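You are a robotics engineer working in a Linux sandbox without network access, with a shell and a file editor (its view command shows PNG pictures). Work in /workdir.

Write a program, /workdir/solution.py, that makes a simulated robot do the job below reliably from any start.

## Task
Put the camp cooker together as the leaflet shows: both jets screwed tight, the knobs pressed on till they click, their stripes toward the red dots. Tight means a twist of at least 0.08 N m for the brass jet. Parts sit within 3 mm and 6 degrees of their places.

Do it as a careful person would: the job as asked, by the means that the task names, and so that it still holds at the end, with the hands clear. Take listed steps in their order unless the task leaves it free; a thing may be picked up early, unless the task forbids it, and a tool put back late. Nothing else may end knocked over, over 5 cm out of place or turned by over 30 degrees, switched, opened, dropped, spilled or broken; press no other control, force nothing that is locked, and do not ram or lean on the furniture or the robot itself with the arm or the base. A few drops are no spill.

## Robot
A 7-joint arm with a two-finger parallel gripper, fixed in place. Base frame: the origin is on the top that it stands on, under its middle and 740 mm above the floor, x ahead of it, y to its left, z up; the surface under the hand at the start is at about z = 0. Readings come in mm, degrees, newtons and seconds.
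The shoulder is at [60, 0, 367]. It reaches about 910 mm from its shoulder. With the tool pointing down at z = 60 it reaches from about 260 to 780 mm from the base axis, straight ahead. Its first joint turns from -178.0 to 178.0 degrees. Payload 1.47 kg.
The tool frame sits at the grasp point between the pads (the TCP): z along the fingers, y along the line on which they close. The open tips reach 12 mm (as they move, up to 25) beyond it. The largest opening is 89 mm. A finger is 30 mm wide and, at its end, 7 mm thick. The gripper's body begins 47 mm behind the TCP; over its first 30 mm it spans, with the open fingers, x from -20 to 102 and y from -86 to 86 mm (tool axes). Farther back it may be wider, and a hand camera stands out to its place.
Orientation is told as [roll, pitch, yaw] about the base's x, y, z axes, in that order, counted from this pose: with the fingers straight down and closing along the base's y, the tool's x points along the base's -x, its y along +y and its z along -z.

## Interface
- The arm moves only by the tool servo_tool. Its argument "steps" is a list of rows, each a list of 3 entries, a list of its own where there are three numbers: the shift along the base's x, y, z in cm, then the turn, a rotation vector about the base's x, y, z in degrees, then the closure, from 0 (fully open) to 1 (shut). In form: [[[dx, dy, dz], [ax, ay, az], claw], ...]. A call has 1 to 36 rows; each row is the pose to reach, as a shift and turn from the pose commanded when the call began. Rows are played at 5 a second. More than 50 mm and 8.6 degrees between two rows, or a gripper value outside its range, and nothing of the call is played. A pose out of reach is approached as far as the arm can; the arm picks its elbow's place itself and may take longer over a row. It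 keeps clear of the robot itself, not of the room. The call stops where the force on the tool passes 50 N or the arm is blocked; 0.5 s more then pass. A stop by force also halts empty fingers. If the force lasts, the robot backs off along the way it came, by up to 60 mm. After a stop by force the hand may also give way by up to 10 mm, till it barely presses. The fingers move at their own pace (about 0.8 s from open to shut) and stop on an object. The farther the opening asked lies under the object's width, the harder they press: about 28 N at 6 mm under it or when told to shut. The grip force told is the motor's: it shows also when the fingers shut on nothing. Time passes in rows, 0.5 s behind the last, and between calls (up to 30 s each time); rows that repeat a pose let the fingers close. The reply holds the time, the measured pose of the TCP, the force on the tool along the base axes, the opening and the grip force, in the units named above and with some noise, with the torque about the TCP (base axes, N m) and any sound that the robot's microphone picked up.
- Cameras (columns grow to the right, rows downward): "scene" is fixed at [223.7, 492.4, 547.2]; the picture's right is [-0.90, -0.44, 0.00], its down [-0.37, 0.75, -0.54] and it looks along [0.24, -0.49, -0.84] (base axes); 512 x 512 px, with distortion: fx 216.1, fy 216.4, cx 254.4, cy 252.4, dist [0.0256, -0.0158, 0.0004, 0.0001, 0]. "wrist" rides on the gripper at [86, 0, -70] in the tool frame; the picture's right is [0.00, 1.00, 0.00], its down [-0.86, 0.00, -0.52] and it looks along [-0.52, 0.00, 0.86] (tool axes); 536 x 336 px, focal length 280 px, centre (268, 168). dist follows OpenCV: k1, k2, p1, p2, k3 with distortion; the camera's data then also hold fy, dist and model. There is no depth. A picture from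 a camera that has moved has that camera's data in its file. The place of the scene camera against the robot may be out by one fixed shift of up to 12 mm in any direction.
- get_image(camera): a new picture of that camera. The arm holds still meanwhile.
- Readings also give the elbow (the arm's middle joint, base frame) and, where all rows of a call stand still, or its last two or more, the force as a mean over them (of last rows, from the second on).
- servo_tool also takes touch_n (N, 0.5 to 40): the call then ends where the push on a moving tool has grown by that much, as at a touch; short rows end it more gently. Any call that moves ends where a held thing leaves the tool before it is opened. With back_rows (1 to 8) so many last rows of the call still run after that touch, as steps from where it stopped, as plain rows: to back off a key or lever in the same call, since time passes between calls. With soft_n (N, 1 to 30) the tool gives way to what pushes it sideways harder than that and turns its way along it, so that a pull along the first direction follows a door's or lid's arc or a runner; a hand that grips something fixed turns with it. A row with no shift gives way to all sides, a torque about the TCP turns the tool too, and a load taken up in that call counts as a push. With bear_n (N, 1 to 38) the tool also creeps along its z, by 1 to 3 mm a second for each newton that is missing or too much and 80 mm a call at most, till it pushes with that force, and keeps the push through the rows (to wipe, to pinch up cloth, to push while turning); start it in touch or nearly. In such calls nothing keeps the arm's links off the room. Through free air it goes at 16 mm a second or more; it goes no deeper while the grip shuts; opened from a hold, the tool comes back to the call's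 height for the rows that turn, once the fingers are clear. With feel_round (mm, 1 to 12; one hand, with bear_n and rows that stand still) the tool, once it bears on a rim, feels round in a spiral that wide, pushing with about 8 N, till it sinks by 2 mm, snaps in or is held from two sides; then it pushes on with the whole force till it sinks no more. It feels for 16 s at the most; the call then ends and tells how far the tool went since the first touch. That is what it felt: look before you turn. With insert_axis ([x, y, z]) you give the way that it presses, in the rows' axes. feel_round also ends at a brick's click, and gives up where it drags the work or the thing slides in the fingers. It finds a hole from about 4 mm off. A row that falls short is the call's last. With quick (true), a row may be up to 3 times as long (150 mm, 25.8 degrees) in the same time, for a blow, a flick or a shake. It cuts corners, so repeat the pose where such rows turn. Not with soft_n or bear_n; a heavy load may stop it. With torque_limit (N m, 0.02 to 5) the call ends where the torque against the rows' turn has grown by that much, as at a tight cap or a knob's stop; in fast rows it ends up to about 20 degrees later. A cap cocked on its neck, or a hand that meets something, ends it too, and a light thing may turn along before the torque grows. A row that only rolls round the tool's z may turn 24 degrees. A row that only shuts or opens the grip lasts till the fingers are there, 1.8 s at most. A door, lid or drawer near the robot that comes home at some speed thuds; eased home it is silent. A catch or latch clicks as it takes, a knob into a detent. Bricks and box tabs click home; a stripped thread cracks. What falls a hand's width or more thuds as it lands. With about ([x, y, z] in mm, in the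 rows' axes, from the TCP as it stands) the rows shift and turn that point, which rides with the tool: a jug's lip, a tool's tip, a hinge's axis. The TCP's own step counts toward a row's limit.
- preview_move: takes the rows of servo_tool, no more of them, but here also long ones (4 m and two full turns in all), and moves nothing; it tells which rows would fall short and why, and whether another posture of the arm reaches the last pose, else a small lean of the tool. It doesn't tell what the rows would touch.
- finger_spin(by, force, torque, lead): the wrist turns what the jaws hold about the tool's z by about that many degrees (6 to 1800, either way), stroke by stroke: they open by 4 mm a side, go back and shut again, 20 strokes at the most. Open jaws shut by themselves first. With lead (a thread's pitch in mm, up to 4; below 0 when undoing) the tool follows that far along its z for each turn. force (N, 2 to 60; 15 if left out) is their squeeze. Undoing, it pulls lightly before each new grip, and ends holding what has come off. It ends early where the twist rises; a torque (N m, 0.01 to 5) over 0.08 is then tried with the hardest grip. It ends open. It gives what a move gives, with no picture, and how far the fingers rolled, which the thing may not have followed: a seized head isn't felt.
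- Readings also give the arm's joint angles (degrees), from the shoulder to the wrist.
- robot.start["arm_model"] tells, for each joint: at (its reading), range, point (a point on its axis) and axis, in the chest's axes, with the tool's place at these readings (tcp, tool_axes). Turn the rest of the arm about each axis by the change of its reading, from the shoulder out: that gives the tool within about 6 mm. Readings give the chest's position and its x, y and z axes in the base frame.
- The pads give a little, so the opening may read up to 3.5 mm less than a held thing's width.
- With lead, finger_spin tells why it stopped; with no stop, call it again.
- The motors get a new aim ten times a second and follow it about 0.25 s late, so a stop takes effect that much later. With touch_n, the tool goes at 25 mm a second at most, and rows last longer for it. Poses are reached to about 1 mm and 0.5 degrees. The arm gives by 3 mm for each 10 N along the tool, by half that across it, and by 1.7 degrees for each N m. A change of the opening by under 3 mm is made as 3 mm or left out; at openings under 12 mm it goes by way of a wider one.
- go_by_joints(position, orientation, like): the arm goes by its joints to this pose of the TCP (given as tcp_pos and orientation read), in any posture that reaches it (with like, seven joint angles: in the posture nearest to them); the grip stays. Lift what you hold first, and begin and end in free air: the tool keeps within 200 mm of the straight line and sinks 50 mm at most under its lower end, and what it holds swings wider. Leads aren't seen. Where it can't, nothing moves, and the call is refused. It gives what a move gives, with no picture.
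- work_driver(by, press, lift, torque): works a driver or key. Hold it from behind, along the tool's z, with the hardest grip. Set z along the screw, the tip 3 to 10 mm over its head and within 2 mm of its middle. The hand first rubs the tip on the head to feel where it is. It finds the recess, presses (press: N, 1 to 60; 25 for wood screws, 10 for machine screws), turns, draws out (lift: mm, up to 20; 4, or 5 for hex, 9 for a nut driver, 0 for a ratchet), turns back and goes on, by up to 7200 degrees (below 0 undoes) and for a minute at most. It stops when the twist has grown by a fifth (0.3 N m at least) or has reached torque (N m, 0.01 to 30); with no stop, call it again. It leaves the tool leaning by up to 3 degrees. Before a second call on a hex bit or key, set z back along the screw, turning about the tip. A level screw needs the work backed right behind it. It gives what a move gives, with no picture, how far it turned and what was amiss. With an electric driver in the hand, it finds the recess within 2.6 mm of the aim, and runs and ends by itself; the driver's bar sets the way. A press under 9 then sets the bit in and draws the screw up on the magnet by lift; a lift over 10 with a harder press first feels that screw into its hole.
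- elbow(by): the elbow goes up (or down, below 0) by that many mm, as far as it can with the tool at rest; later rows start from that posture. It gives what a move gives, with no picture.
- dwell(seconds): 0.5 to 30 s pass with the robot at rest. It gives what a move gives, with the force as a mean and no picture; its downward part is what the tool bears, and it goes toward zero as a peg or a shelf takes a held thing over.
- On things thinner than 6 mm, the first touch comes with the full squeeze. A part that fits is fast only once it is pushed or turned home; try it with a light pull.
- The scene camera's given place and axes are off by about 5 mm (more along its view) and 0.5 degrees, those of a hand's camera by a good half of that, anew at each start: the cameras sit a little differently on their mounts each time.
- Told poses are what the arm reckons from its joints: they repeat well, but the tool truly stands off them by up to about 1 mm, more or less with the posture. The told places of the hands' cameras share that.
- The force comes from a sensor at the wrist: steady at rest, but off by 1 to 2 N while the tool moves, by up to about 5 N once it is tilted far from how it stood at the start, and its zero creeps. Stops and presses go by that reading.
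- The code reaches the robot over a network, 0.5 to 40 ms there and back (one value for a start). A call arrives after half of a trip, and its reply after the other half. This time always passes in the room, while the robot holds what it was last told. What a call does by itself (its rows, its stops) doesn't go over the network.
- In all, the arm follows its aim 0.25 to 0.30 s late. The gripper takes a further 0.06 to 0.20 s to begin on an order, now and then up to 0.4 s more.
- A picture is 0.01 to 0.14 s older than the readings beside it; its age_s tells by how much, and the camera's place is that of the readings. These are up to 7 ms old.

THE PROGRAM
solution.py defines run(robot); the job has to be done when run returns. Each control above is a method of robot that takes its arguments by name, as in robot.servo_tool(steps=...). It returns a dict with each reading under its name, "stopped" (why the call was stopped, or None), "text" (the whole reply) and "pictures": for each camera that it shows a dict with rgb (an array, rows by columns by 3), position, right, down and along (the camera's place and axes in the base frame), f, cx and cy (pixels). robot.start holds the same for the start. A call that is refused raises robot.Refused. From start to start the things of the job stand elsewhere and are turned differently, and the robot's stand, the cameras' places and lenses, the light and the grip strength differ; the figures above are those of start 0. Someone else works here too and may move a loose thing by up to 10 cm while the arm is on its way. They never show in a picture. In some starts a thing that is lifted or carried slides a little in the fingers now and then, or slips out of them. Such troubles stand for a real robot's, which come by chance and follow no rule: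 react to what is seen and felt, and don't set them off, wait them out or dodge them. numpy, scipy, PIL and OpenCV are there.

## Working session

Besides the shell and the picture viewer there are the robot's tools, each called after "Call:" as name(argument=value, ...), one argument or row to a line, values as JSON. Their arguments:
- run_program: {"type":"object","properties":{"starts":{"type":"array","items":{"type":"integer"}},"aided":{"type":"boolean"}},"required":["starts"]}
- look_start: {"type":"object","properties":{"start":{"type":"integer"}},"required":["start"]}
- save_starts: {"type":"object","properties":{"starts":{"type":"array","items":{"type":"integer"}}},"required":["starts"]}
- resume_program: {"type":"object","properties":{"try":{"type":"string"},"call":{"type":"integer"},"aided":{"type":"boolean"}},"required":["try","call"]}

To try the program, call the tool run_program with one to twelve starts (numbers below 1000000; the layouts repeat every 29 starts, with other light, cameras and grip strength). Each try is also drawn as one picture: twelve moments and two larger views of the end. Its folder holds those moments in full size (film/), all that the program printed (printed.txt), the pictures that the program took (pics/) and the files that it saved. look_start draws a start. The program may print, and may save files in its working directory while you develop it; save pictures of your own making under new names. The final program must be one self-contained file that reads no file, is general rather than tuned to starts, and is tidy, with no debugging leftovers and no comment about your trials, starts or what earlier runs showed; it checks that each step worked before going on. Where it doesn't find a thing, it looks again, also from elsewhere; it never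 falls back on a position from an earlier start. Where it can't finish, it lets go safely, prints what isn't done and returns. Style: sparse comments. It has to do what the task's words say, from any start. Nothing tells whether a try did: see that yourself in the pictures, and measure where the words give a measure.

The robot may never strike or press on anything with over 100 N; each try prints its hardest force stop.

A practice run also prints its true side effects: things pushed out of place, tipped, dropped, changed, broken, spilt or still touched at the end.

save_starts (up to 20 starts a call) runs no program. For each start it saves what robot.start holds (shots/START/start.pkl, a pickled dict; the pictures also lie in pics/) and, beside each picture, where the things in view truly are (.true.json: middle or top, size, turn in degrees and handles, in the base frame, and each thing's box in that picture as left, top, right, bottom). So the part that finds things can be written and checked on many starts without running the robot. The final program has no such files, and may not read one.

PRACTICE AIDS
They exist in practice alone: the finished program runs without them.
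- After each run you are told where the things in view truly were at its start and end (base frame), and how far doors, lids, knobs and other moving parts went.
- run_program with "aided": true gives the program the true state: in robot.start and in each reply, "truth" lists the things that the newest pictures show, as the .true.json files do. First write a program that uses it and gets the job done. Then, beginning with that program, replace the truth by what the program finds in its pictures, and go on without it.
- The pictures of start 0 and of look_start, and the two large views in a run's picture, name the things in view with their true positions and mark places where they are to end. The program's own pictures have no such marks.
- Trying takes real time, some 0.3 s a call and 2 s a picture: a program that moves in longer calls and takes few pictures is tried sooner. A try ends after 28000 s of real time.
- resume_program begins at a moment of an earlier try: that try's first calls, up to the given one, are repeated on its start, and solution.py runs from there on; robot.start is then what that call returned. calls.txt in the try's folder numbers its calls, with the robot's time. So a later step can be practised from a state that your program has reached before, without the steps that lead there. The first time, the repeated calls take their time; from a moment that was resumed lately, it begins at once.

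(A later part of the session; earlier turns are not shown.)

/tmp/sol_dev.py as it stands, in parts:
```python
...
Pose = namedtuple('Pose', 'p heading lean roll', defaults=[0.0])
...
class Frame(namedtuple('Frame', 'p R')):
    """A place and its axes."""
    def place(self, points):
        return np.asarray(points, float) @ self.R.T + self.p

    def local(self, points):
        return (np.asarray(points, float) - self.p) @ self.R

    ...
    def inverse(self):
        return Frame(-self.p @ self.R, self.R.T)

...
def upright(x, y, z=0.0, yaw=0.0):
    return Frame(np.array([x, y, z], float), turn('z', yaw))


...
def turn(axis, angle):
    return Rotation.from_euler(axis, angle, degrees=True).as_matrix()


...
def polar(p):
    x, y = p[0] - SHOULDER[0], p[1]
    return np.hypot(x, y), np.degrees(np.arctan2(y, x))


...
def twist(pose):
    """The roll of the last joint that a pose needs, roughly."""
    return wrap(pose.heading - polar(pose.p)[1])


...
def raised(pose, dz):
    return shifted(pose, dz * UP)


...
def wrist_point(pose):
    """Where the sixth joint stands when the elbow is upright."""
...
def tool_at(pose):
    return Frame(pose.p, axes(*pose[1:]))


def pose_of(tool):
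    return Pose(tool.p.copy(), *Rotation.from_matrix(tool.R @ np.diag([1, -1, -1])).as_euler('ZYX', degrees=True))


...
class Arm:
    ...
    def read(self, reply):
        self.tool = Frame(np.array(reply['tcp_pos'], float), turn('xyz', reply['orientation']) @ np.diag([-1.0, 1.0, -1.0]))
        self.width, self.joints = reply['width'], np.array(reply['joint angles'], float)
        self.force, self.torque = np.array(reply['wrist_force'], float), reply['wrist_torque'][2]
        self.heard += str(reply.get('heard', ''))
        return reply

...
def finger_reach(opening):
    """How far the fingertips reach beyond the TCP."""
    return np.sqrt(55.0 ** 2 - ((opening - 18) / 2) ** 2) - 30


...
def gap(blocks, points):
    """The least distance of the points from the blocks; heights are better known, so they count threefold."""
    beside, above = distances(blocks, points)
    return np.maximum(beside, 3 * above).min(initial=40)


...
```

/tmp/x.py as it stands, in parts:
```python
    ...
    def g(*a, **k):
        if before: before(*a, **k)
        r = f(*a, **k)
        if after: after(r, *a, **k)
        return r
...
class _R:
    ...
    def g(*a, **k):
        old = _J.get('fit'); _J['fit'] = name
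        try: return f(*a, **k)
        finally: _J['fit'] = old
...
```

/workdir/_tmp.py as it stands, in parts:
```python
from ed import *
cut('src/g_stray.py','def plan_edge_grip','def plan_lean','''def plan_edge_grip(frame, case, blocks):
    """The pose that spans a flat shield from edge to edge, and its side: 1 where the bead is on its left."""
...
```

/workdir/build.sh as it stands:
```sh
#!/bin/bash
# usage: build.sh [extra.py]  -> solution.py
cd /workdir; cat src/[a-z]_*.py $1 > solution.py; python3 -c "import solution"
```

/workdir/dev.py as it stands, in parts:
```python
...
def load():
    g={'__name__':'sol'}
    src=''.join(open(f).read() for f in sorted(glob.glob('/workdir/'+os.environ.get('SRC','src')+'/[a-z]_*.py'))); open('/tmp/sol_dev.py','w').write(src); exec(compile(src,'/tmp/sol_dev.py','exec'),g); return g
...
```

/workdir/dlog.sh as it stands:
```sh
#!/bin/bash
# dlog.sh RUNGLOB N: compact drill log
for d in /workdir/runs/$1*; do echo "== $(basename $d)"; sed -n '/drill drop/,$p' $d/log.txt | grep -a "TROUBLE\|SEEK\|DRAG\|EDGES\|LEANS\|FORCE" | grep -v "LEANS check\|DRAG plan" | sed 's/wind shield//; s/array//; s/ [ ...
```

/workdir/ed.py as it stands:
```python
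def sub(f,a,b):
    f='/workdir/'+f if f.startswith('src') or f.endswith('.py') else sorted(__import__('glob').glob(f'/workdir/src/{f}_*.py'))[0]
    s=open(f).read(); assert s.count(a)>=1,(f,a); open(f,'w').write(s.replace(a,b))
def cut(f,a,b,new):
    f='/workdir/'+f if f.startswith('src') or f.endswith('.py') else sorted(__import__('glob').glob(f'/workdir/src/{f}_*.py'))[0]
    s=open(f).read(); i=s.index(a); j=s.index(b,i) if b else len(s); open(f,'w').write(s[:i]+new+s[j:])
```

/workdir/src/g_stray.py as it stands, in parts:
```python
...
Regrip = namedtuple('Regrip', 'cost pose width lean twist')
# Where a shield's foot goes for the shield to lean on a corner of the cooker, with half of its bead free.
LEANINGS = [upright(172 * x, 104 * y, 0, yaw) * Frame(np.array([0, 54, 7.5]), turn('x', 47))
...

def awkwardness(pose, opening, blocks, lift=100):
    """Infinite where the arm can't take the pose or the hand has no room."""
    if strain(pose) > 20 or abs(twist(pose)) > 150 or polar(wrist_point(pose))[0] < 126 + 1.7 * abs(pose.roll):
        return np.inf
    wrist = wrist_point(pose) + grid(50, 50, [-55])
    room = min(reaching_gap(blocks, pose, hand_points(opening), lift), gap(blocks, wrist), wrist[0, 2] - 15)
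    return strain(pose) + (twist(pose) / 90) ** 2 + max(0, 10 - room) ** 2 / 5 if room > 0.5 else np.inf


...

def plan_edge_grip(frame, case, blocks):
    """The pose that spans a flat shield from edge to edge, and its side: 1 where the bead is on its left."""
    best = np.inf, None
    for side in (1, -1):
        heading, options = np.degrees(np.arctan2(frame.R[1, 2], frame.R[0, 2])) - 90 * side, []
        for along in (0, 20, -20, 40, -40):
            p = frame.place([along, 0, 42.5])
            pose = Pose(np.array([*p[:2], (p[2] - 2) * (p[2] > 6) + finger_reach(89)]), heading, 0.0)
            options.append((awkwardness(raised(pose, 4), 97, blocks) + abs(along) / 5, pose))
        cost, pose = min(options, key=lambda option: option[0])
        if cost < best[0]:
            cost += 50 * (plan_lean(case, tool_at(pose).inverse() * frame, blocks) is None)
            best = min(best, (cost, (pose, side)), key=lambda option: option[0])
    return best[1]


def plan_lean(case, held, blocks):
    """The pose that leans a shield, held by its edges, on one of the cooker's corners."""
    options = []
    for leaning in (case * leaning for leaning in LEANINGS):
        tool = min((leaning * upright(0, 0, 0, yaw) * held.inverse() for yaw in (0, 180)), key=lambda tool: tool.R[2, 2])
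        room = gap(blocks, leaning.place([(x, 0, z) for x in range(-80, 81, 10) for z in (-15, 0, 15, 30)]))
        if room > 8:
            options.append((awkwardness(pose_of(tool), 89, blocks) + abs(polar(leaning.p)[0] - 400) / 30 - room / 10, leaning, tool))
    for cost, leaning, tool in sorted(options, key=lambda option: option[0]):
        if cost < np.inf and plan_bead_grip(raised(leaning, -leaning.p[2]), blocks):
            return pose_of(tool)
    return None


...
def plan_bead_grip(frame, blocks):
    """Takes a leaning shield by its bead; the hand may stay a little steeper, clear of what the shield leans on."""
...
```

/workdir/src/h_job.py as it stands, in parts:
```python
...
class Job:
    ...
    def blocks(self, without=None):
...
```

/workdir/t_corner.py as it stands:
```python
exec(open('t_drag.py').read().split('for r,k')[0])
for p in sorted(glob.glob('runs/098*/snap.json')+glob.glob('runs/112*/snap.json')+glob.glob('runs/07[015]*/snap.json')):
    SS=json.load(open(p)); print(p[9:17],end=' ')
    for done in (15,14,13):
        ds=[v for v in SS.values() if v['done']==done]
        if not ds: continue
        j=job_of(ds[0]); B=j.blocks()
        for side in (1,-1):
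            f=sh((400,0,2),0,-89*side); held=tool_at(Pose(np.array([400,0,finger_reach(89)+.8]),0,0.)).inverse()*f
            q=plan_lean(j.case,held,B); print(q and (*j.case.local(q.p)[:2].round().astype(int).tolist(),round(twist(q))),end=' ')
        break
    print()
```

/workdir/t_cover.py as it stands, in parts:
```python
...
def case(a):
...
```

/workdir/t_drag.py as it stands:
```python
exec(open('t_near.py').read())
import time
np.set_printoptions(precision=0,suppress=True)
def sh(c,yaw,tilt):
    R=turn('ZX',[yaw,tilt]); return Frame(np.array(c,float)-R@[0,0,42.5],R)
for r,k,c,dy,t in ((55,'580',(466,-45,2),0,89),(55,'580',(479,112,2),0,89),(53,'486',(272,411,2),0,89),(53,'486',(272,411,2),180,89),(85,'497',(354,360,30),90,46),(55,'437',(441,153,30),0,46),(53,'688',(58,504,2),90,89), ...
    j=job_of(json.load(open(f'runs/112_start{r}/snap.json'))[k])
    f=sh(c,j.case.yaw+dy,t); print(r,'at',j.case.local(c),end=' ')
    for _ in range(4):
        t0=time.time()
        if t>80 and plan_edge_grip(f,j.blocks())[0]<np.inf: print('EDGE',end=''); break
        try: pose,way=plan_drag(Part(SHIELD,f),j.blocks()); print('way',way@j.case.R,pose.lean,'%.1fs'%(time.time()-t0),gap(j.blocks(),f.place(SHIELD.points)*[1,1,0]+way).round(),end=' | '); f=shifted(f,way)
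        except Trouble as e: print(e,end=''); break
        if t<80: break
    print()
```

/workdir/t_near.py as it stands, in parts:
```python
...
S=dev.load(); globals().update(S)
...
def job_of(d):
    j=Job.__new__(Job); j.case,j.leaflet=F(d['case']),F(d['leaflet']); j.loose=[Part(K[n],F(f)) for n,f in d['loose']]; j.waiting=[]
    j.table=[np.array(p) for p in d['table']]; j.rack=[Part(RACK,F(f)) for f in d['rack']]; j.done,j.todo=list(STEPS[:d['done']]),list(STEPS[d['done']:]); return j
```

Call:
run_program(
  starts=[86,107,108,109],
  aided=true,
)

```text
start 86: the program ran to its end; ended at 2145 s after 1062 calls; force stops 0; side effects: none; picture: runs/120_start86/film.png
truly, at the start (base frame, mm): cooker case middle [291.0, 99.0, 39.0], turned -91.0 degrees; drip dish middle [133.0, 493.0, 7.0], turned 88.0 degrees; large burner ring middle [175.0, -157.0, 17.0], turned -145.0 degrees; large burner cap middle [248.0, -371.0, 8.0], turned 151.0 degrees; pan support middle [77.0, 326.0, 31.0], turned -112.0 degrees; drip dish middle [397.0, -178.0, 7.0], turned -158.0 degrees; small burner ring middle [356.0, -386.0, 17.0], turned -162.0 degrees; pan support middle [462.0, -316.0, 31.0], turned 27.0 degrees; wind shield middle [359.0, 472.0, 49.0], turned -128.0 degrees; wind shield middle [392.0, 446.0, 49.0], turned -128.0 degrees; wind shield middle [425.0, 420.0, 49.0], turned -128.0 degrees; wind shield middle [458.0, 394.0, 49.0], turned -128.0 degrees; gas knob middle [146.0, -280.0, 13.0], turned 123.0 degrees; gas knob middle [85.0, -276.0, 13.0], turned 122.0 degrees; cooker leaflet middle [578.0, 106.0, 133.0], turned -92.0 degrees
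truly, at the end (base frame, mm): cooker case middle [290.0, 99.0, 39.0], turned -91.0 degrees; drip dish middle [304.0, 186.0, 62.0], turned 20.0 degrees; large burner ring middle [304.0, 185.0, 74.0], turned -55.0 degrees; large burner cap middle [303.0, 185.0, 93.0], turned -112.0 degrees; pan support middle [304.0, 185.0, 86.0], turned 179.0 degrees; drip dish middle [302.0, 26.0, 62.0], turned -127.0 degrees; small burner ring middle [302.0, 26.0, 74.0], turned -15.0 degrees; small burner cap middle [301.0, 25.0, 93.0], turned -74.0 degrees; pan support middle [302.0, 25.0, 86.0], turned 89.0 degrees; wind shield middle [387.0, 180.0, 98.0], turned -91.0 degrees; wind shield middle [383.0, 28.0, 98.0], turned -91.0 degrees; wind shield middle [127.0, 383.0, 2.0], turned 0.0 degrees; wind shield middle [300.0, 264.0, 98.0], turned 179.0 degrees; gas knob middle [208.0, 27.0, 70.0], turned -91.0 degrees; gas knob middle [209.0, 187.0, 70.0], turned -90.0 degrees; cooker leaflet middle [579.0, 106.0, 133.0], turned -92.0 degrees
Trying again: the brass jet was not gripped
Trying again: stopped in row 6: the held thing left the tool; the commanded pose is now the measured one
Trying again: stopped in row 6: the held thing left the tool; the commanded pose is now the measured one
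Trying again: stopped in row 12: the held thing left the tool; the commanded pose is now the measured one
Trying again: stopped in row 17: the held thing left the tool; the commanded pose is now the measured one
Trying again: drill drop wind shield 0.59 at [398.8 249.  123. ]
Trying again: stopped in row 6: the held thing left the tool; the commanded pose is now the measured one
Trying again: the wind shield is not where it was
tilts [2, 0, 89, 2]
VERDICT 15 wind shield [-83.4  85.2   0.3] tilt 0 yaw 90

END 2145.4 todo []

start 107: the program ran to its end; ended at 1026 s after 485 calls; force stops 0; side effects: none; picture: runs/120_start107/film.png
truly, at the start (base frame, mm): cooker case middle [308.0, 155.0, 39.0], turned -86.0 degrees; drip dish middle [101.0, 658.0, 7.0], turned 102.0 degrees; large burner ring middle [304.0, -303.0, 17.0], turned 5.0 degrees; large burner cap middle [100.0, -232.0, 8.0], turned 135.0 degrees; pan support middle [85.0, 319.0, 31.0], turned 106.0 degrees; drip dish middle [416.0, -128.0, 7.0], turned -88.0 degrees; small burner ring middle [317.0, -85.0, 17.0], turned 17.0 degrees; small burner cap middle [239.0, -110.0, 8.0], turned -94.0 degrees; pan support middle [535.0, -245.0, 31.0], turned 84.0 degrees; wind shield middle [287.0, 444.0, 49.0], turned -73.0 degrees; wind shield middle [327.0, 456.0, 49.0], turned -73.0 degrees; wind shield middle [367.0, 468.0, 49.0], turned -73.0 degrees; wind shield middle [407.0, 481.0, 49.0], turned -73.0 degrees; gas knob middle [473.0, 57.0, 13.0], turned -70.0 degrees; brass jet middle [407.0, -56.0, 7.0], turned 16.0 degrees; gas knob middle [440.0, -225.0, 13.0], turned -97.0 degrees
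truly, at the end (base frame, mm): cooker case middle [308.0, 155.0, 39.0], turned -86.0 degrees; drip dish middle [315.0, 242.0, 62.0], turned 37.0 degrees; large burner ring middle [314.0, 242.0, 74.0], turned 99.0 degrees; large burner cap middle [315.0, 242.0, 93.0], turned -101.0 degrees; pan support middle [324.0, 83.0, 86.0], turned 4.0 degrees; drip dish middle [324.0, 83.0, 62.0], turned -54.0 degrees; small burner ring middle [325.0, 82.0, 74.0], turned 51.0 degrees; small burner cap middle [325.0, 82.0, 93.0], turned -50.0 degrees; pan support middle [314.0, 242.0, 86.0], turned 94.0 degrees; wind shield middle [304.0, 320.0, 98.0], turned -176.0 degrees; wind shield middle [397.0, 244.0, 98.0], turned -86.0 degrees; wind shield middle [407.0, 92.0, 98.0], turned -86.0 degrees; wind shield middle [326.0, 2.0, 98.0], turned -176.0 degrees; gas knob middle [220.0, 236.0, 70.0], turned -86.0 degrees; gas knob middle [231.0, 76.0, 70.0], turned -86.0 degrees; cooker leaflet middle [634.0, 112.0, 133.0], turned -84.0 degrees
Trying again: drill drop wind shield 0.81 at [396.2 243.5 190.1]
tilts [2, 1, 0, 0]
VERDICT all right

END 1025.5 todo []

start 108: the program ran to its end; ended at 1060 s after 519 calls; force stops 0; side effects: none; picture: runs/120_start108/film.png
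truly, at the start (base frame, mm): cooker case middle [277.0, 11.0, 39.0], turned -82.0 degrees; drip dish middle [155.0, 438.0, 7.0], turned -163.0 degrees; large burner ring middle [511.0, -293.0, 17.0], turned -131.0 degrees; large burner cap middle [108.0, -525.0, 8.0], turned -120.0 degrees; pan support middle [180.0, 285.0, 31.0], turned 6.0 degrees; drip dish middle [405.0, -268.0, 7.0], turned -91.0 degrees; small burner ring middle [235.0, -317.0, 17.0], turned -100.0 degrees; small burner cap middle [143.0, -256.0, 8.0], turned -67.0 degrees; pan support middle [316.0, -451.0, 31.0], turned -115.0 degrees; wind shield middle [292.0, 324.0, 49.0], turned -91.0 degrees; wind shield middle [334.0, 324.0, 49.0], turned -91.0 degrees; wind shield middle [376.0, 323.0, 49.0], turned -91.0 degrees; wind shield middle [418.0, 323.0, 49.0], turned -91.0 degrees; gas knob middle [106.0, -393.0, 13.0], turned -99.0 degrees; gas knob middle [336.0, -351.0, 13.0], turned -50.0 degrees; cooker leaflet middle [568.0, 11.0, 133.0], turned -92.0 degrees
truly, at the end (base frame, mm): cooker case middle [277.0, 11.0, 39.0], turned -82.0 degrees; drip dish middle [277.0, 99.0, 62.0], turned 144.0 degrees; large burner ring middle [277.0, 99.0, 74.0], turned -83.0 degrees; large burner cap middle [277.0, 98.0, 93.0], turned -12.0 degrees; pan support middle [277.0, 98.0, 86.0], turned -82.0 degrees; drip dish middle [298.0, -60.0, 62.0], turned -65.0 degrees; small burner ring middle [299.0, -59.0, 74.0], turned -52.0 degrees; small burner cap middle [299.0, -60.0, 93.0], turned -9.0 degrees; pan support middle [298.0, -60.0, 86.0], turned -82.0 degrees; wind shield middle [359.0, 105.0, 98.0], turned -82.0 degrees; wind shield middle [381.0, -45.0, 98.0], turned 98.0 degrees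; wind shield middle [305.0, -138.0, 98.0], turned -172.0 degrees; wind shield middle [262.0, 177.0, 98.0], turned -172.0 degrees; gas knob middle [184.0, 86.0, 70.0], turned -82.0 degrees; gas knob middle [206.0, -73.0, 70.0], turned -82.0 degrees; cooker leaflet middle [568.0, 11.0, 133.0], turned -92.0 degrees
Trying again: drill drop wind shield 0.80 at [359.2 105.1 191. ]
tilts [0, 3, 2, 0]
VERDICT all right

END 1059.5 todo []

start 109: the program ran to its end; ended at 1645 s after 719 calls; force stops 0; side effects: none; picture: runs/120_start109/film.png
truly, at the start (base frame, mm): cooker case middle [303.0, 101.0, 39.0], turned -91.0 degrees; drip dish middle [34.0, 481.0, 7.0], turned 95.0 degrees; large burner ring middle [211.0, -236.0, 17.0], turned 104.0 degrees; large burner cap middle [61.0, -356.0, 8.0], turned -17.0 degrees; pan support middle [104.0, 295.0, 31.0], turned -66.0 degrees; drip dish middle [352.0, -154.0, 7.0], turned -105.0 degrees; small burner ring middle [324.0, -262.0, 17.0], turned 158.0 degrees; small burner cap middle [239.0, -153.0, 8.0], turned -156.0 degrees; pan support middle [518.0, -384.0, 31.0], turned 107.0 degrees; wind shield middle [309.0, 459.0, 49.0], turned -99.0 degrees; wind shield middle [350.0, 452.0, 49.0], turned -99.0 degrees; wind shield middle [391.0, 445.0, 49.0], turned -99.0 degrees; wind shield middle [433.0, 439.0, 49.0], turned -99.0 degrees; gas knob middle [453.0, -147.0, 13.0], turned -143.0 degrees; brass jet middle [303.0, -337.0, 7.0], turned 6.0 degrees
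truly, at the end (base frame, mm): cooker case middle [302.0, 101.0, 39.0], turned -91.0 degrees; drip dish middle [316.0, 188.0, 62.0], turned 14.0 degrees; large burner ring middle [315.0, 188.0, 74.0], turned -157.0 degrees; large burner cap middle [315.0, 188.0, 93.0], turned 118.0 degrees; pan support middle [312.0, 29.0, 86.0], turned 179.0 degrees; drip dish middle [313.0, 27.0, 62.0], turned -67.0 degrees; small burner ring middle [313.0, 28.0, 74.0], turned -152.0 degrees; small burner cap middle [313.0, 28.0, 93.0], turned -107.0 degrees; pan support middle [316.0, 188.0, 86.0], turned 179.0 degrees; wind shield middle [398.0, 183.0, 98.0], turned -91.0 degrees; wind shield middle [395.0, 31.0, 98.0], turned -91.0 degrees; wind shield middle [307.0, -50.0, 98.0], turned 179.0 degrees; wind shield middle [311.0, 266.0, 98.0], turned 179.0 degrees; gas knob middle [221.0, 190.0, 70.0], turned -91.0 degrees; gas knob middle [219.0, 30.0, 70.0], turned -91.0 degrees; cooker leaflet middle [613.0, 94.0, 133.0], turned -93.0 degrees
Trying again: drill drop wind shield 0.78 at [397.2 182.8 190.7]
tilts [0, 0, 3, 2]
VERDICT 12 wind shield [ 2.1 -1.8  0.3] tilt 2 yaw -0

END 1645.1 todo []
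```

```bash
cd /workdir; ./dlog.sh 120 40
```

```text
== 120_start107
[380 #64] TROUBLE drill drop 0.81 at [396 243 190]
[393 #68] SEEK 1.81 [393 242 97] tilt 5 [[393 244 97.], 5]
== 120_start108
[404 #64] TROUBLE drill drop 0.80 at [359 105 191. ]
[424 #68] SEEK 1.72 [353 103 98] tilt 2 [[356 105 97.], 5]
== 120_start109
[416 #66] TROUBLE drill drop 0.78 at [397 182 190]
[443 #74] SEEK 1.56 [474 146 0] tilt 93 [[474 147 2.], 89]
[443 #74] DRAG
[461 #78] SEEK 1.87 [465 204 1] tilt 90 [[465 204 2.], 89]
[461 #78] DRAG
[481 #82] SEEK 2.00 [474 261 1] tilt 89 [[474 262 2.], 89]
[481 #82] DRAG
[500 #86] SEEK 1.81 [463 84. 1] tilt 91 [[464 84 2.], 89]
[500 #86] DRAG
[522 #90] SEEK 1.97 [451 -87 2] tilt 88 [[451 -88 2.], 89]
[522 #90] DRAG
[541 #94] SEEK 2.09 [ 463 -264 2. ] tilt 88 [[ 463 -265 2.], 89]
[541 #94] EDGES 1 122
[560 #94] LEANS [204. 104. 45.] [15. -0. 41.]
[610 #108] SEEK 1.87 [408 -90 30] tilt 45 [[409 -91 30.], 46]
[610 #108] LEANS take [227. 112. 0.] -54 [ 19. -0. -35.]
[617 #108] LEANS regrip
== 120_start86
[643 #109] TROUBLE drill drop 0.59 at [398 249. 123. ]
[668 #117] SEEK 2.13 [413 319 15] tilt 69 [[414 319 16.], 69]
[727 #129] SEEK 2.09 [413 319 15] tilt 69 [[414 319 16.], 69]
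[727 #129] DRAG
[745 #133] SEEK 2.09 [280 390 1] tilt 88 [[281 390 2.], 89]
[745 #133] EDGES -1 77
[780 #137] SEEK 2.14 [168 383 2] tilt 88 [[169 384 2.], 89]
[780 #137] EDGES 1 -75
[789 #137] TROUBLE stopped in row 6: the held thing left the tool; the commanded pos
[805 #141] SEEK 2.16 [168 382 1] tilt 88 [[168 382 2.], 89]
[805 #141] EDGES 1 -75
[840 #145] SEEK 2.14 [127 383 1] tilt 88 [[128 384 2.], 89]
[840 #145] EDGES -1 80
[874 #149] SEEK 2.14 [128 384. 1] tilt 88 [[128 384 2.], 89]
[874 #149] EDGES 1 -80
[904 #153] SEEK 2.13 [127 384 1] tilt 88 [[127 384 2.], 89]
[904 #153] EDGES -1 80
[951 #163] NO PLAN TROUBLE [406 212 6. ]
[986 #171] SEEK 0.68 [416 147 149] tilt 70 [[383 180 97.], 4]
[986 #171] TROUBLE the is not where it was
```

```bash
cd /workdir; grep -n "CASE_BLOCKS =\|LEAFLET_BLOCKS =\|STAND_BLOCKS =\|^SLOTS" -A2 src/*.py; cat verdict.py; sed -n 425,478p src/h_job.py
```

```text
src/d_case.py:5:SLOTS = ((-159.9, 5.1, 90.0), (-75.9, 91.0, 0.0), (75.9, 91.0, 0.0), (159.9, 5.1, 90.0))
src/d_case.py-6-SLOT_TOP, RACK_FLOOR = 73.1, 6.0
src/d_case.py-7-CORNERS = ((41, 41), (-41, 41), (-41, -41), (41, -41))
--
src/g_room.py:6:STAND_BLOCKS = [(-30, 41.5, 0, 167, 171.5, 0, 100), (60, 0, 0, 0, 0, 65, 420)]
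src/g_room.py:7:CASE_BLOCKS = ([(0, 0, 0, 172, 105, 0, DECK), (178, 48, 0, 8, 10, 0, 38)] + [(x, y, yaw, 74, 6, 0, SLOT_TOP) for x, y, yaw in SLOTS]
src/g_room.py-8-               + [(x, y, 0, 0, 0, radius, top) for x in SIDES
src/g_room.py-9-                  for y, radius, top in ((BURNER_Y, 14.5, 69), (BURNER_Y, 2.5, 77), (SPINDLE_Y, 3, 67))]
--
src/g_room.py:11:LEAFLET_BLOCKS = [(0, (193 + y) / 2, 0, 212, (193 - y) / 2, 0, min(268, 2 * y + 30)) for y in range(0, 135, 15)]
src/g_room.py-12-UNDER_PLATE, DETOUR = 66.0, 6.0
src/g_room.py-13-
_MID = {JET: 76, DISH: 62, RINGS[0]: 74, RINGS[1]: 74, CAPS[0]: 93, CAPS[1]: 93, SUPPORT: 86, KNOB: 70, SHIELD: 97.7}
_run2 = _run
def _run(robot):
    _run2(robot)
    job = _J['job']
    if "truth" not in robot.start or job.case is None: return
    n, T = len(_L), []
    for k in (0, 1):
        job.arm.hop(eased(Pose(job.case.p + 330 * UP - 60 * unit(polar(job.case.p)[1]) + 90 * (2 * k - 1) * job.case.R[:, 0], polar(job.case.p)[1], -10)))
        job.look(); T += _J['truth']
    out = []
    def near(kind, p): return min([t for t in T if t['name'] == kind.name], key=lambda t: np.linalg.norm(t['centre'] - p), default=None)
    pairs = [(np.array([*s.p[:2], _MID[k]]), near(k, job.case.place([*s.p[:2], _MID[k]]))) for k, s in STEPS[2:12]]
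    pairs = [(a, np.array(t['centre'], float)) for a, t in pairs if t and np.linalg.norm(t['centre'] - job.case.place(a)) < 9]
    if len(pairs) > 3:
        x = least_squares(lambda x: np.concatenate([(upright(x[0], x[1], 0, x[2]).place(a) - b)[:2] for a, b in pairs]), [*job.case.p[:2], job.case.yaw], loss='soft_l1').x
        job.case = upright(x[0], x[1], 0, x[2])
    for i, (kind, seat) in enumerate(STEPS):
        p = job.case.place([*seat.p[:2], _MID[kind]])
        c = sorted([t for t in T if t['name'] == kind.name], key=lambda t: np.linalg.norm(t['centre'] - p))
        if not c or kind is JET and np.linalg.norm(c[0]['centre'] - p) > 50:
            out += ['%d unseen' % i] * (kind not in (JET, *RINGS)); continue
        e = (c[0]['centre'] - p) @ job.case.R; yaw = wrap(c[0]["yaw"] - job.case.yaw - seat.yaw * (kind is not KNOB), kind.symmetry or 1)
        if np.linalg.norm(e[:2]) > 2.6 or abs(e[2]) > 1.4 or c[0]['tilt'] > 4 or abs(yaw) > 3.5:
            out.append('%d %s %s tilt %d yaw %.0f' % (i, kind.name, e, c[0]['tilt'], yaw))
    print('tilts', [t['tilt'] for t in {tuple(t['centre']): t for t in T if t['name'] == SHIELD.name}.values()])
    print('VERDICT', '; '.join(out) or 'all right')
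        self.travel(raised(self.pose_at(self.case * seat, heading, plan.lean), kind.entry + kind.sag + 20))
        view = self.look()
        self.check_load(view)
        self.check_case(view)
        arm.heard, place = '', self.case * seat
        if kind is SHIELD:
            self.gauge(self.pose_at(place, heading, plan.lean))
        (self.thread if kind in (JET, KNOB) else self.lower)(self.pose_at(place, heading, plan.lean))
        if kind is JET:
            return self.screw(place)
        if kind is KNOB:
            self.press()
        self.let_go()
        self.note_done()
        arm.follow(rise(arm.pose, arm.pose.p[2] + 35))
        if kind is not KNOB and not self.looks_seated(kind, place):
            self.todo.insert(0, self.done.pop())
            self.astray = place.p
            raise Trouble(f'the {kind.name} does not seem to sit in its place')

    def looks_seated(self, kind, place):
        if kind is SHIELD:
            outward = place.R[:, 1] * np.sign((place.p - self.case.p) @ place.R[:, 1])
            view = self.look_from(shifted(self.arm.pose, 65 * outward))
            return face_tint(place, view) > 0.1 or bead_offset(place, view) is not None
        frame, share = fit(kind.shape, place, [self.look()], (3, 3, 0, 0, 0, 4 * bool(kind.symmetry)), (8, 5, 3, 2, 1.5))
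        return share > 0.4 and close_to(place, frame, 2.7, 5)

    def steady(self, seat):
        """Where a shield has tipped to one side of its slot, a finger eases its bead back."""
        arm, place, opening = self.arm, self.case * seat, 28
        plan = plan_move(Part(SHIELD, place), place, self.blocks(), [Hold(0, 0, 75, 0, opening - SHIELD.slack, 0)], SHIELD.leans)
        if plan.hold is None:
            return
        over = raised(grasp_pose(plan.hold, place, plan.take, plan.lean), 50)
        arm.claw = 1 - opening / 89
        self.travel(over)
        view, beyond, side = self.look(), 1.4, 0
        self.check_case(view)
        place = self.case * seat
        low = grasp_pose(plan.hold, place, plan.take, plan.lean)
        for _ in range(6):
            aside = bead_offset(place, view)
            if aside is None or abs(aside) < 4:
                return
            beyond, side = beyond + 0.8 * side * np.sign(aside), np.sign(aside)
            arm.line(raised(low, 15))
            if not arm.touch(low, 4):
                arm.line(shifted(low, -side * (opening / 2 - 3 + beyond) * place.R[:, 1]), 1)
                arm.line(low, 3)
            arm.line(over)
            view = self.look()

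    # ------------------------------------------------------------ setting a fallen part right
```

```bash
cd /workdir && ./py <<'E'
from ed import *
f='src/g_stray.py'
cut(f,"# Where a shield's foot goes","\n\ndef awkwardness","")
cut(f,'def plan_lean','    for cost, leaning, tool in sorted','''def leanings(case, inset):
    """Frames of a shield that leans on a wall of the cooker, with one end of its bead free beyond the corner."""
    walls = [upright(x * a, y * b, 0, yaw) for x in (-1, 1) for y in (-1, 1)
             for a, b, yaw in ((172, 104 - inset, -90 * x), (172 - inset, 104, 90 - 90 * y))]
    return [case * wall * Frame(np.array([0, 54, 7.5]), turn('x', 47)) for wall in walls]


def plan_lean(case, held, blocks):
    """The pose that leans a shield, held by its edges, on one of the cooker's corners."""
    options = []
    for inset in (0, 18, 36):
        for leaning in leanings(case, inset):
            tool = min((leaning * upright(0, 0, 0, yaw) * held.inverse() for yaw in (0, 180)), key=lambda tool: tool.R[2, 2])
            room = gap(blocks, leaning.place([(x, 0, z) for x in range(-80, 81, 10) for z in (-15, 0, 15, 30)]))
            if room > 5:
                cost = awkwardness(pose_of(tool), 89, blocks) + abs(polar(leaning.p)[0] - 400) / 30 + inset / 4 - room / 10
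                options.append((cost, leaning, tool))
''')
E
./build.sh; sed -n 1,12p src/g_stray.py; cat t_near.py | head -12; time python3 t_corner.py
```

```text
# ---------------------------------------------------------------- setting a fallen part right

# A regrip: the pose that takes a part, its width there, and the lean and twist at which to leave it.
Regrip = namedtuple('Regrip', 'cost pose width lean twist')


def awkwardness(pose, opening, blocks, lift=100):
    """Infinite where the arm can't take the pose or the hand has no room."""
    if strain(pose) > 20 or abs(twist(pose)) > 150 or polar(wrist_point(pose))[0] < 126 + 1.7 * abs(pose.roll):
        return np.inf
import dev,glob,json,os,numpy as np,cv2
S=dev.load(); globals().update(S)
K={k.name:k for k in (JET,DISH,*RINGS,*CAPS,SUPPORT,KNOB,SHIELD)}
def F(f): return f and Frame(np.array(f[0]),np.array(f[1]))
def job_of(d):
    j=Job.__new__(Job); j.case,j.leaflet=F(d['case']),F(d['leaflet']); j.loose=[Part(K[n],F(f)) for n,f in d['loose']]; j.waiting=[]
    j.table=[np.array(p) for p in d['table']]; j.rack=[Part(RACK,F(f)) for f in d['rack']]; j.done,j.todo=list(STEPS[:d['done']]),list(STEPS[d['done']:]); return j
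start67/ (202, 104, 20) None 
start68/ (202, 104, 23) None 
start69/ (202, 104, 7) (-172, -134, 18) 
start70/ (202, 104, 12) (-172, -134, 15) 
start71/ (202, 104, 4) (-172, -134, 27) 
start72/ (202, 104, 22) None 
start73/ (202, 104, 31) (202, 104, -149) 
start76/ (-202, -104, 120) (-202, -104, -60) 
start87/ 
start88/ (202, 104, 8) None 
start89/ (172, 134, 109) (172, 134, -71) 
start90/ (-202, -104, 117) (-172, -134, 25) 
start91/ (-202, -104, 101) (-172, -134, 8) 
start92/ (202, 104, 29) None 
start101 (202, 104, 22) None 
start102 (202, 104, 31) (202, 104, -149) 
start103 (172, 134, 106) (172, 134, -74) 
start104 (-202, -104, 130) (-202, -104, -50) 
start105 (-202, -104, 119) (-172, -134, 28) 
start106 (172, 134, 103) (172, 134, -77) 
start97/ (202, 104, 23) None 
start52/ (202, 104, 17) None 
start54/ (202, 104, 25) None 
start56/ (202, 104, 1) (-172, -134, 20) 
start57/ None None 
start78/ (-202, -104, 114) (-172, -134, 22) 
start79/ None None 
start80/ (202, 104, 15) None 
start84/ (202, 104, 24) None 
start51/ (202, 104, 15) None 
start53/ (-202, -104, 121) (-202, -104, -59) 
start55/ (202, 104, 24) None 
start85/ (202, 104, 2) (-172, -134, 21) 
real	0m53.646s
user	0m53.732s
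sys	0m0.076s
```

```bash
cd /workdir && cat > t_corner2.py <<'E'
exec(open('t_drag.py').read().split('for r,k')[0])
import time
for p in sorted(glob.glob('runs/098_start57/snap.json')+glob.glob('runs/098_start79/snap.json')+glob.glob('runs/120_start86/snap.json')):
    SS=json.load(open(p)); print(p)
    ds=[v for v in SS.values() if v['done']>=14]
    j=job_of(ds[-1]); B=j.blocks(); print(j.case.p.round(), round(j.case.yaw), j.leaflet and j.case.local(j.leaflet.p).round(), round(j.leaflet.yaw-j.case.yaw))
    for side in (1,):
        f=sh((400,0,2),0,-89*side); held=tool_at(Pose(np.array([400,0,finger_reach(89)+.8]),0,0.)).inverse()*f
        for y in (104,86,68,50,30,0,-30,-50,-68,-86,-104):
          for x in (1,-1):
            leaning=j.case*upright(172*x,y,0,-90*x)* Frame(np.array([0, 54, 7.5]), turn('x', 47))
            tool = min((leaning * upright(0, 0, 0, yaw) * held.inverse() for yaw in (0, 180)), key=lambda tool: tool.R[2, 2])
            pts=leaning.place([(x, 0, z) for x in range(-80, 81, 10) for z in (-15, 0, 15, 30)])
            room = gap(B, pts); who=int(np.argmin([gap(B[i:i+1],pts) for i in range(len(B))]))
            q=pose_of(tool); t=time.time()
            bg=plan_bead_grip(raised(leaning, -leaning.p[2]), B)
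            print(x,y,'room',round(room),B[who,:2].round(),'tw',round(twist(q)),'wr',round(polar(wrist_point(q))[0]),'awk',round(awkwardness(q,89,B),1),'bead',bg is not None)
E
python3 t_corner2.py; sed -n 1,60p src/g_room.py
```

```text
runs/098_start57/snap.json
[293. 106.   0.] -91 [ -4. 189.  -0.] -2
1 104 room -2 [578. 104.] tw 16 wr 356 awk 3.3 bead True
-1 104 room -5 [459. 393.] tw 137 wr 519 awk inf bead True
1 86 room 16 [578. 104.] tw 16 wr 342 awk inf bead True
-1 86 room -4 [459. 393.] tw 136 wr 509 awk inf bead True
1 68 room 18 [340. -73.] tw 17 wr 329 awk inf bead True
-1 68 room -2 [459. 393.] tw 134 wr 500 awk inf bead True
1 50 room 18 [340. -73.] tw 18 wr 316 awk inf bead False
-1 50 room 0 [459. 393.] tw 132 wr 491 awk inf bead False
1 30 room 18 [340. -73.] tw 20 wr 303 awk inf bead False
-1 30 room 8 [459. 393.] tw 130 wr 482 awk inf bead False
1 0 room 18 [340. -73.] tw 22 wr 283 awk inf bead False
-1 0 room 32 [293. 106.] tw 127 wr 469 awk inf bead False
1 -30 room 18 [340. -73.] tw 25 wr 265 awk inf bead False
-1 -30 room 32 [293. 106.] tw 123 wr 457 awk inf bead False
1 -50 room 20 [340. -73.] tw 27 wr 254 awk inf bead False
-1 -50 room 32 [293. 106.] tw 120 wr 450 awk inf bead False
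1 -68 room 6 [-30.  42.] tw 30 wr 245 awk inf bead False
-1 -68 room 32 [293. 106.] tw 118 wr 444 awk inf bead False
1 -86 room -12 [-30.  42.] tw 33 wr 237 awk 12.6 bead False
-1 -86 room 32 [293. 106.] tw 115 wr 439 awk 14.1 bead False
1 -104 room -30 [-30.  42.] tw 36 wr 229 awk 0.2 bead False
-1 -104 room 32 [293. 106.] tw 112 wr 435 awk 1.6 bead False
runs/098_start79/snap.json
[279.  18.  -0.] -82 [ 28. 187.   0.] -10
1 104 room -28 [564.  12.] tw 34 wr 434 awk inf bead True
-1 104 room -13 [419. 323.] tw 150 wr 415 awk inf bead True
1 86 room -14 [564.  12.] tw 35 wr 423 awk inf bead True
-1 86 room -10 [419. 323.] tw 148 wr 403 awk inf bead True
1 68 room 1 [564.  12.] tw 37 wr 412 awk inf bead False
-1 68 room -6 [377. 323.] tw 147 wr 392 awk inf bead True
1 50 room 18 [ 351. -152.] tw 39 wr 402 awk inf bead False
-1 50 room -5 [377. 323.] tw 145 wr 382 awk inf bead False
1 30 room 18 [ 351. -152.] tw 41 wr 392 awk inf bead False
-1 30 room -2 [335. 324.] tw 143 wr 371 awk inf bead False
1 0 room 18 [ 351. -152.] tw 44 wr 377 awk inf bead False
-1 0 room 2 [335. 324.] tw 139 wr 355 awk inf bead False
1 -30 room 18 [ 351. -152.] tw 49 wr 364 awk inf bead False
-1 -30 room 4 [-30.  42.] tw 135 wr 341 awk inf bead False
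1 -50 room 20 [ 351. -152.] tw 52 wr 356 awk inf bead False
-1 -50 room -11 [-30.  42.] tw 132 wr 333 awk inf bead False
1 -68 room 32 [ 351. -152.] tw 55 wr 350 awk inf bead False
-1 -68 room -13 [-30.  42.] tw 129 wr 326 awk inf bead False
1 -86 room 32 [279.  18.] tw 58 wr 344 awk 12.9 bead False
-1 -86 room -16 [-30.  42.] tw 125 wr 320 awk 14.4 bead False
1 -104 room 32 [279.  18.] tw 62 wr 339 awk 0.5 bead False
-1 -104 room -18 [-30.  42.] tw 121 wr 315 awk inf bead False
runs/120_start86/snap.json
[293. 106.  -0.] -91 [ -4. 187.   0.] -2
1 104 room -4 [576. 104.] tw 16 wr 356 awk 3.3 bead True
-1 104 room -4 [459. 393.] tw 137 wr 519 awk inf bead True
1 86 room 14 [576. 104.] tw 16 wr 342 awk inf bead True
-1 86 room -3 [459. 393.] tw 136 wr 510 awk inf bead False
1 68 room 18 [339. -73.] tw 17 wr 329 awk inf bead False
-1 68 room -2 [459. 393.] tw 134 wr 500 awk inf bead False
1 50 room 18 [339. -73.] tw 18 wr 316 awk inf bead False
-1 50 room 3 [459. 393.] tw 132 wr 491 awk inf bead False
1 30 room 18 [339. -73.] tw 20 wr 302 awk inf bead False
-1 30 room 15 [459. 393.] tw 130 wr 482 awk inf bead False
1 0 room 18 [339. -73.] tw 22 wr 283 awk inf bead False
-1 0 room 32 [293. 106.] tw 127 wr 469 awk inf bead False
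1 -30 room 18 [339. -73.] tw 25 wr 265 awk inf bead False
-1 -30 room 32 [293. 106.] tw 123 wr 457 awk inf bead False
1 -50 room 20 [339. -73.] tw 27 wr 254 awk inf bead False
-1 -50 room 32 [293. 106.] tw 120 wr 450 awk inf bead False
1 -68 room 6 [-30.  42.] tw 30 wr 245 awk inf bead False
-1 -68 room 32 [293. 106.] tw 118 wr 445 awk inf bead False
1 -86 room -12 [-30.  42.] tw 33 wr 236 awk 12.6 bead False
-1 -86 room 32 [293. 106.] tw 115 wr 440 awk 14.1 bead False
1 -104 room -30 [-30.  42.] tw 36 wr 229 awk 0.2 bead False
-1 -104 room 32 [293. 106.] tw 112 wr 435 awk 1.6 bead False


# ---------------------------------------------------------------- keeping clear
# A block stands on the table and is a row of: x, y, yaw, half length, half width, corner radius, top.

STAND_BLOCKS = [(-30, 41.5, 0, 167, 171.5, 0, 100), (60, 0, 0, 0, 0, 65, 420)]
CASE_BLOCKS = ([(0, 0, 0, 172, 105, 0, DECK), (178, 48, 0, 8, 10, 0, 38)] + [(x, y, yaw, 74, 6, 0, SLOT_TOP) for x, y, yaw in SLOTS]
               + [(x, y, 0, 0, 0, radius, top) for x in SIDES
                  for y, radius, top in ((BURNER_Y, 14.5, 69), (BURNER_Y, 2.5, 77), (SPINDLE_Y, 3, 67))]
               + [(x + dx, BURNER_Y + dy, 0, 0, 0, 7, 63) for x in SIDES for dx, dy in CORNERS])
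LEAFLET_BLOCKS = [(0, (193 + y) / 2, 0, 212, (193 - y) / 2, 0, min(268, 2 * y + 30)) for y in range(0, 135, 15)]
UNDER_PLATE, DETOUR = 66.0, 6.0


def blocks_at(rows, frame):
    rows = np.array(rows, float)
    rows[:, [0, 1, 6]] = upright(*frame.p, frame.yaw).place(rows[:, [0, 1, 6]])
    rows[:, 2] += frame.yaw
    return rows


def distances(blocks, points):
    """How far each point is beside each block near by, and how far above its top."""
    middle = points[:, :2].mean(0)
    span = np.linalg.norm(points[:, :2] - middle, axis=1).max() + 40
    near = np.linalg.norm(blocks[:, :2] - middle, axis=1) < span + np.hypot(blocks[:, 3], blocks[:, 4]) + blocks[:, 5]
    x, y, yaw, length, width, radius, top = blocks[near & (blocks[:, 6] + 70 > points[:, 2].min())].T
    dx, dy, cos, sin = points[:, :1] - x, points[:, 1:2] - y, np.cos(np.radians(yaw)), np.sin(np.radians(yaw))
    u, v = np.abs(dx * cos + dy * sin) - length, np.abs(dy * cos - dx * sin) - width
    return np.hypot(np.maximum(u, 0), np.maximum(v, 0)) + np.minimum(np.maximum(u, v), 0) - radius, points[:, 2:] - top


def gap(blocks, points):
    """The least distance of the points from the blocks; heights are better known, so they count threefold."""
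    beside, above = distances(blocks, points)
    return np.maximum(beside, 3 * above).min(initial=40)


def hand_points(opening):
    """The hand's undersides, from the fingertips up to the wrist, in the tool's frame."""
    inner, tip = opening / 2, finger_reach(opening)
    faces = ((-15, 15, inner, inner + 7, tip, 5), (-15, 15, inner + 7, inner + 15, tip - 17, 8),
             (-15, 15, inner + 15, inner + 26, tip - 45, 10), (-22, 22, 0, inner + 42, -44, 15),
             (22, 103, 0, 13, -63, 7), (-40, 40, 0, 75, -75, 20), (-55, 55, 0, 75, -130, 28), (-70, 70, 0, 70, -200, 35))
    return np.array([(x, side * y, z) for x0, x1, y0, y1, z, step in faces for side in (-1, 1)
                     for x in np.linspace(x0, x1, int((x1 - x0) / step) + 2) for y in np.linspace(y0, y1, int((y1 - y0) / step) + 2)])


def grasp_pose(hold, frame, spin, lean):
    """The tool's pose for a hold on a part at the frame, with the hold turned by spin about the part's axis."""
    heading = frame.yaw + spin + hold.heading
    R, tip = axes(heading, lean), finger_reach(hold.width)
    p = (frame * upright(0, 0, 0, spin)).place([hold.x, hold.y, 0]) - R @ [hold.shift * np.clip(lean / 15, -1, 1), 0, tip - 6]
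    p[2] = frame.p[2] + hold.tips - (R @ [15 * np.sign(lean), 0, tip])[2]
    return Pose(p, heading, lean)


def side_look(shield):
    """A pose from which both ends of a shield and one of its faces show."""
    bearing = polar(shield.p)[1]
```

```bash
cd /workdir && ./py <<'E'
from ed import *
cut('src/g_stray.py','def plan_edge_grip','def leanings','''def plan_edge_grip(frame, case, blocks):
    """The pose that spans a flat shield from edge to edge, and its side: 1 where the bead is on its left."""
    options = []
    for side in (1, -1):
        heading = np.degrees(np.arctan2(frame.R[1, 2], frame.R[0, 2])) - 90 * side
        for along in (0, 20, -20, 40, -40):
            p = frame.place([along, 0, 42.5])
            pose = Pose(np.array([*p[:2], (p[2] - 2) * (p[2] > 6) + finger_reach(89)]), heading, 0.0)
            options.append((awkwardness(raised(pose, 4), 97, blocks) + abs(along) / 5, pose, side))
    grips = [(pose, side) for cost, pose, side in sorted(options, key=lambda option: option[0]) if cost < np.inf]
    for pose, side in grips:
        if plan_lean(case, tool_at(pose).inverse() * frame, blocks):
            return pose, side
    return grips[0] if grips else None


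''')
E
./build.sh; cat > t_corner3.py <<'E'
exec(open('t_drag.py').read().split('for r,k')[0])
import time
for p,c,yaw in (('120_start86',(281,390,2),0),('120_start86',(169,384,2),0),('120_start86',(169,384,2),180),('120_start86',(400,-300,2),0),('120_start86',(400,-300,2),90),('098_start79',(400,-350,2),0)):
    SS=json.load(open(f'runs/{p}/snap.json')); j=job_of([v for v in SS.values() if v['done']>=14][-1]); B=j.blocks(); t=time.time()
    f=sh(c,yaw,89); g=plan_edge_grip(f,j.case,B); q=g and plan_lean(j.case,tool_at(g[0]).inverse()*f,B)
    print(p,c,yaw,g and (g[1],f.local(g[0].p)[0].round(),round(twist(g[0]))),q and (j.case.local(q.p),round(twist(q))),'%.1fs'%(time.time()-t))
E
python3 t_corner3.py; grep -a "EDGES\|SHIELD\|SURVEY" runs/120_start86/log.txt | cut -c1-100; python3 -c "
import json;S=json.load(open('/workdir/runs/120_start86/snap.json'));print([(k,v['done']) for k,v in S.items()][-8:])"
```

```text
120_start86 (281, 390, 2) 0 (1, np.float64(-20.0), 117) (array([202., 106.,  44.]), 15) 7.0s
120_start86 (169, 384, 2) 0 (1, np.float64(-20.0), 103) (array([202., 106.,  44.]), 15) 7.4s
120_start86 (169, 384, 2) 180 (1, np.float64(-20.0), -71) (array([202., 106.,  44.]), 15) 5.2s
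120_start86 (400, -300, 2) 0 (1, np.float64(-20.0), -137) (array([202., 106.,  44.]), 15) 5.5s
120_start86 (400, -300, 2) 90 (1, np.float64(-20.0), -47) (array([202., 106.,  44.]), 15) 4.8s
098_start79 (400, -350, 2) 0 (-1, np.float64(0.0), 46) None 6.0s
[52 #14 69s] SURVEY 16 of 16 [294.3 105.8   0. ] -90.7 [ 2.7 -1.4  0.2  0.1 -0.3  0.3  0.   0.  -0. 
[601 #103 1198s] WIND SHIELD [458.6 393.5] cost 8 lean 0  r560 b44 t7 r358 b47 t-48
[627 #107 1249s] WIND SHIELD [425.5 419.7] cost 9 lean 0  r556 b48 t2 r372 b29 t60
[668 #117 1338s] WIND SHIELD [359.7 471.6] cost 10 lean 0  r558 b57 t-5 r372 b29 t60
[668 #117 1338s] WIND SHIELD [359.7 471.6] cost 10 lean 0  r558 b57 t-5 r372 b29 t60
[691 #121 1399s] WIND SHIELD [392.6 445.8] cost 1 lean 0  r556 b53 t-1 r324 b5 t84
[691 #121 1399s] WIND SHIELD [392.6 445.8] cost 1 lean 0  r556 b53 t-1 r324 b5 t84
[745 #133 1542s] EDGES -1 77
[780 #137 1615s] EDGES 1 -75
[805 #141 1670s] EDGES 1 -75
[840 #145 1740s] EDGES -1 80
[874 #149 1806s] EDGES 1 -80
[904 #153 1869s] EDGES -1 80
[951 #163 1946s] SURVEY 1 of 1 [293.4 105.8  -0.1] -90.6 [ 2.7 -1.4  0.2  0.1 -0.3  0.3  0.   0.  -0
[1019 #181 2076s] SURVEY 0 of 1 [293.4 105.8  -0.1] -90.6 [ 2.7 -1.4  0.2  0.1 -0.3  0.3  0.   0.  -
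[('540', 10), ('572', 11), ('601', 12), ('627', 13), ('668', 13), ('691', 14), ('717', 15), ('951', 15)]
```

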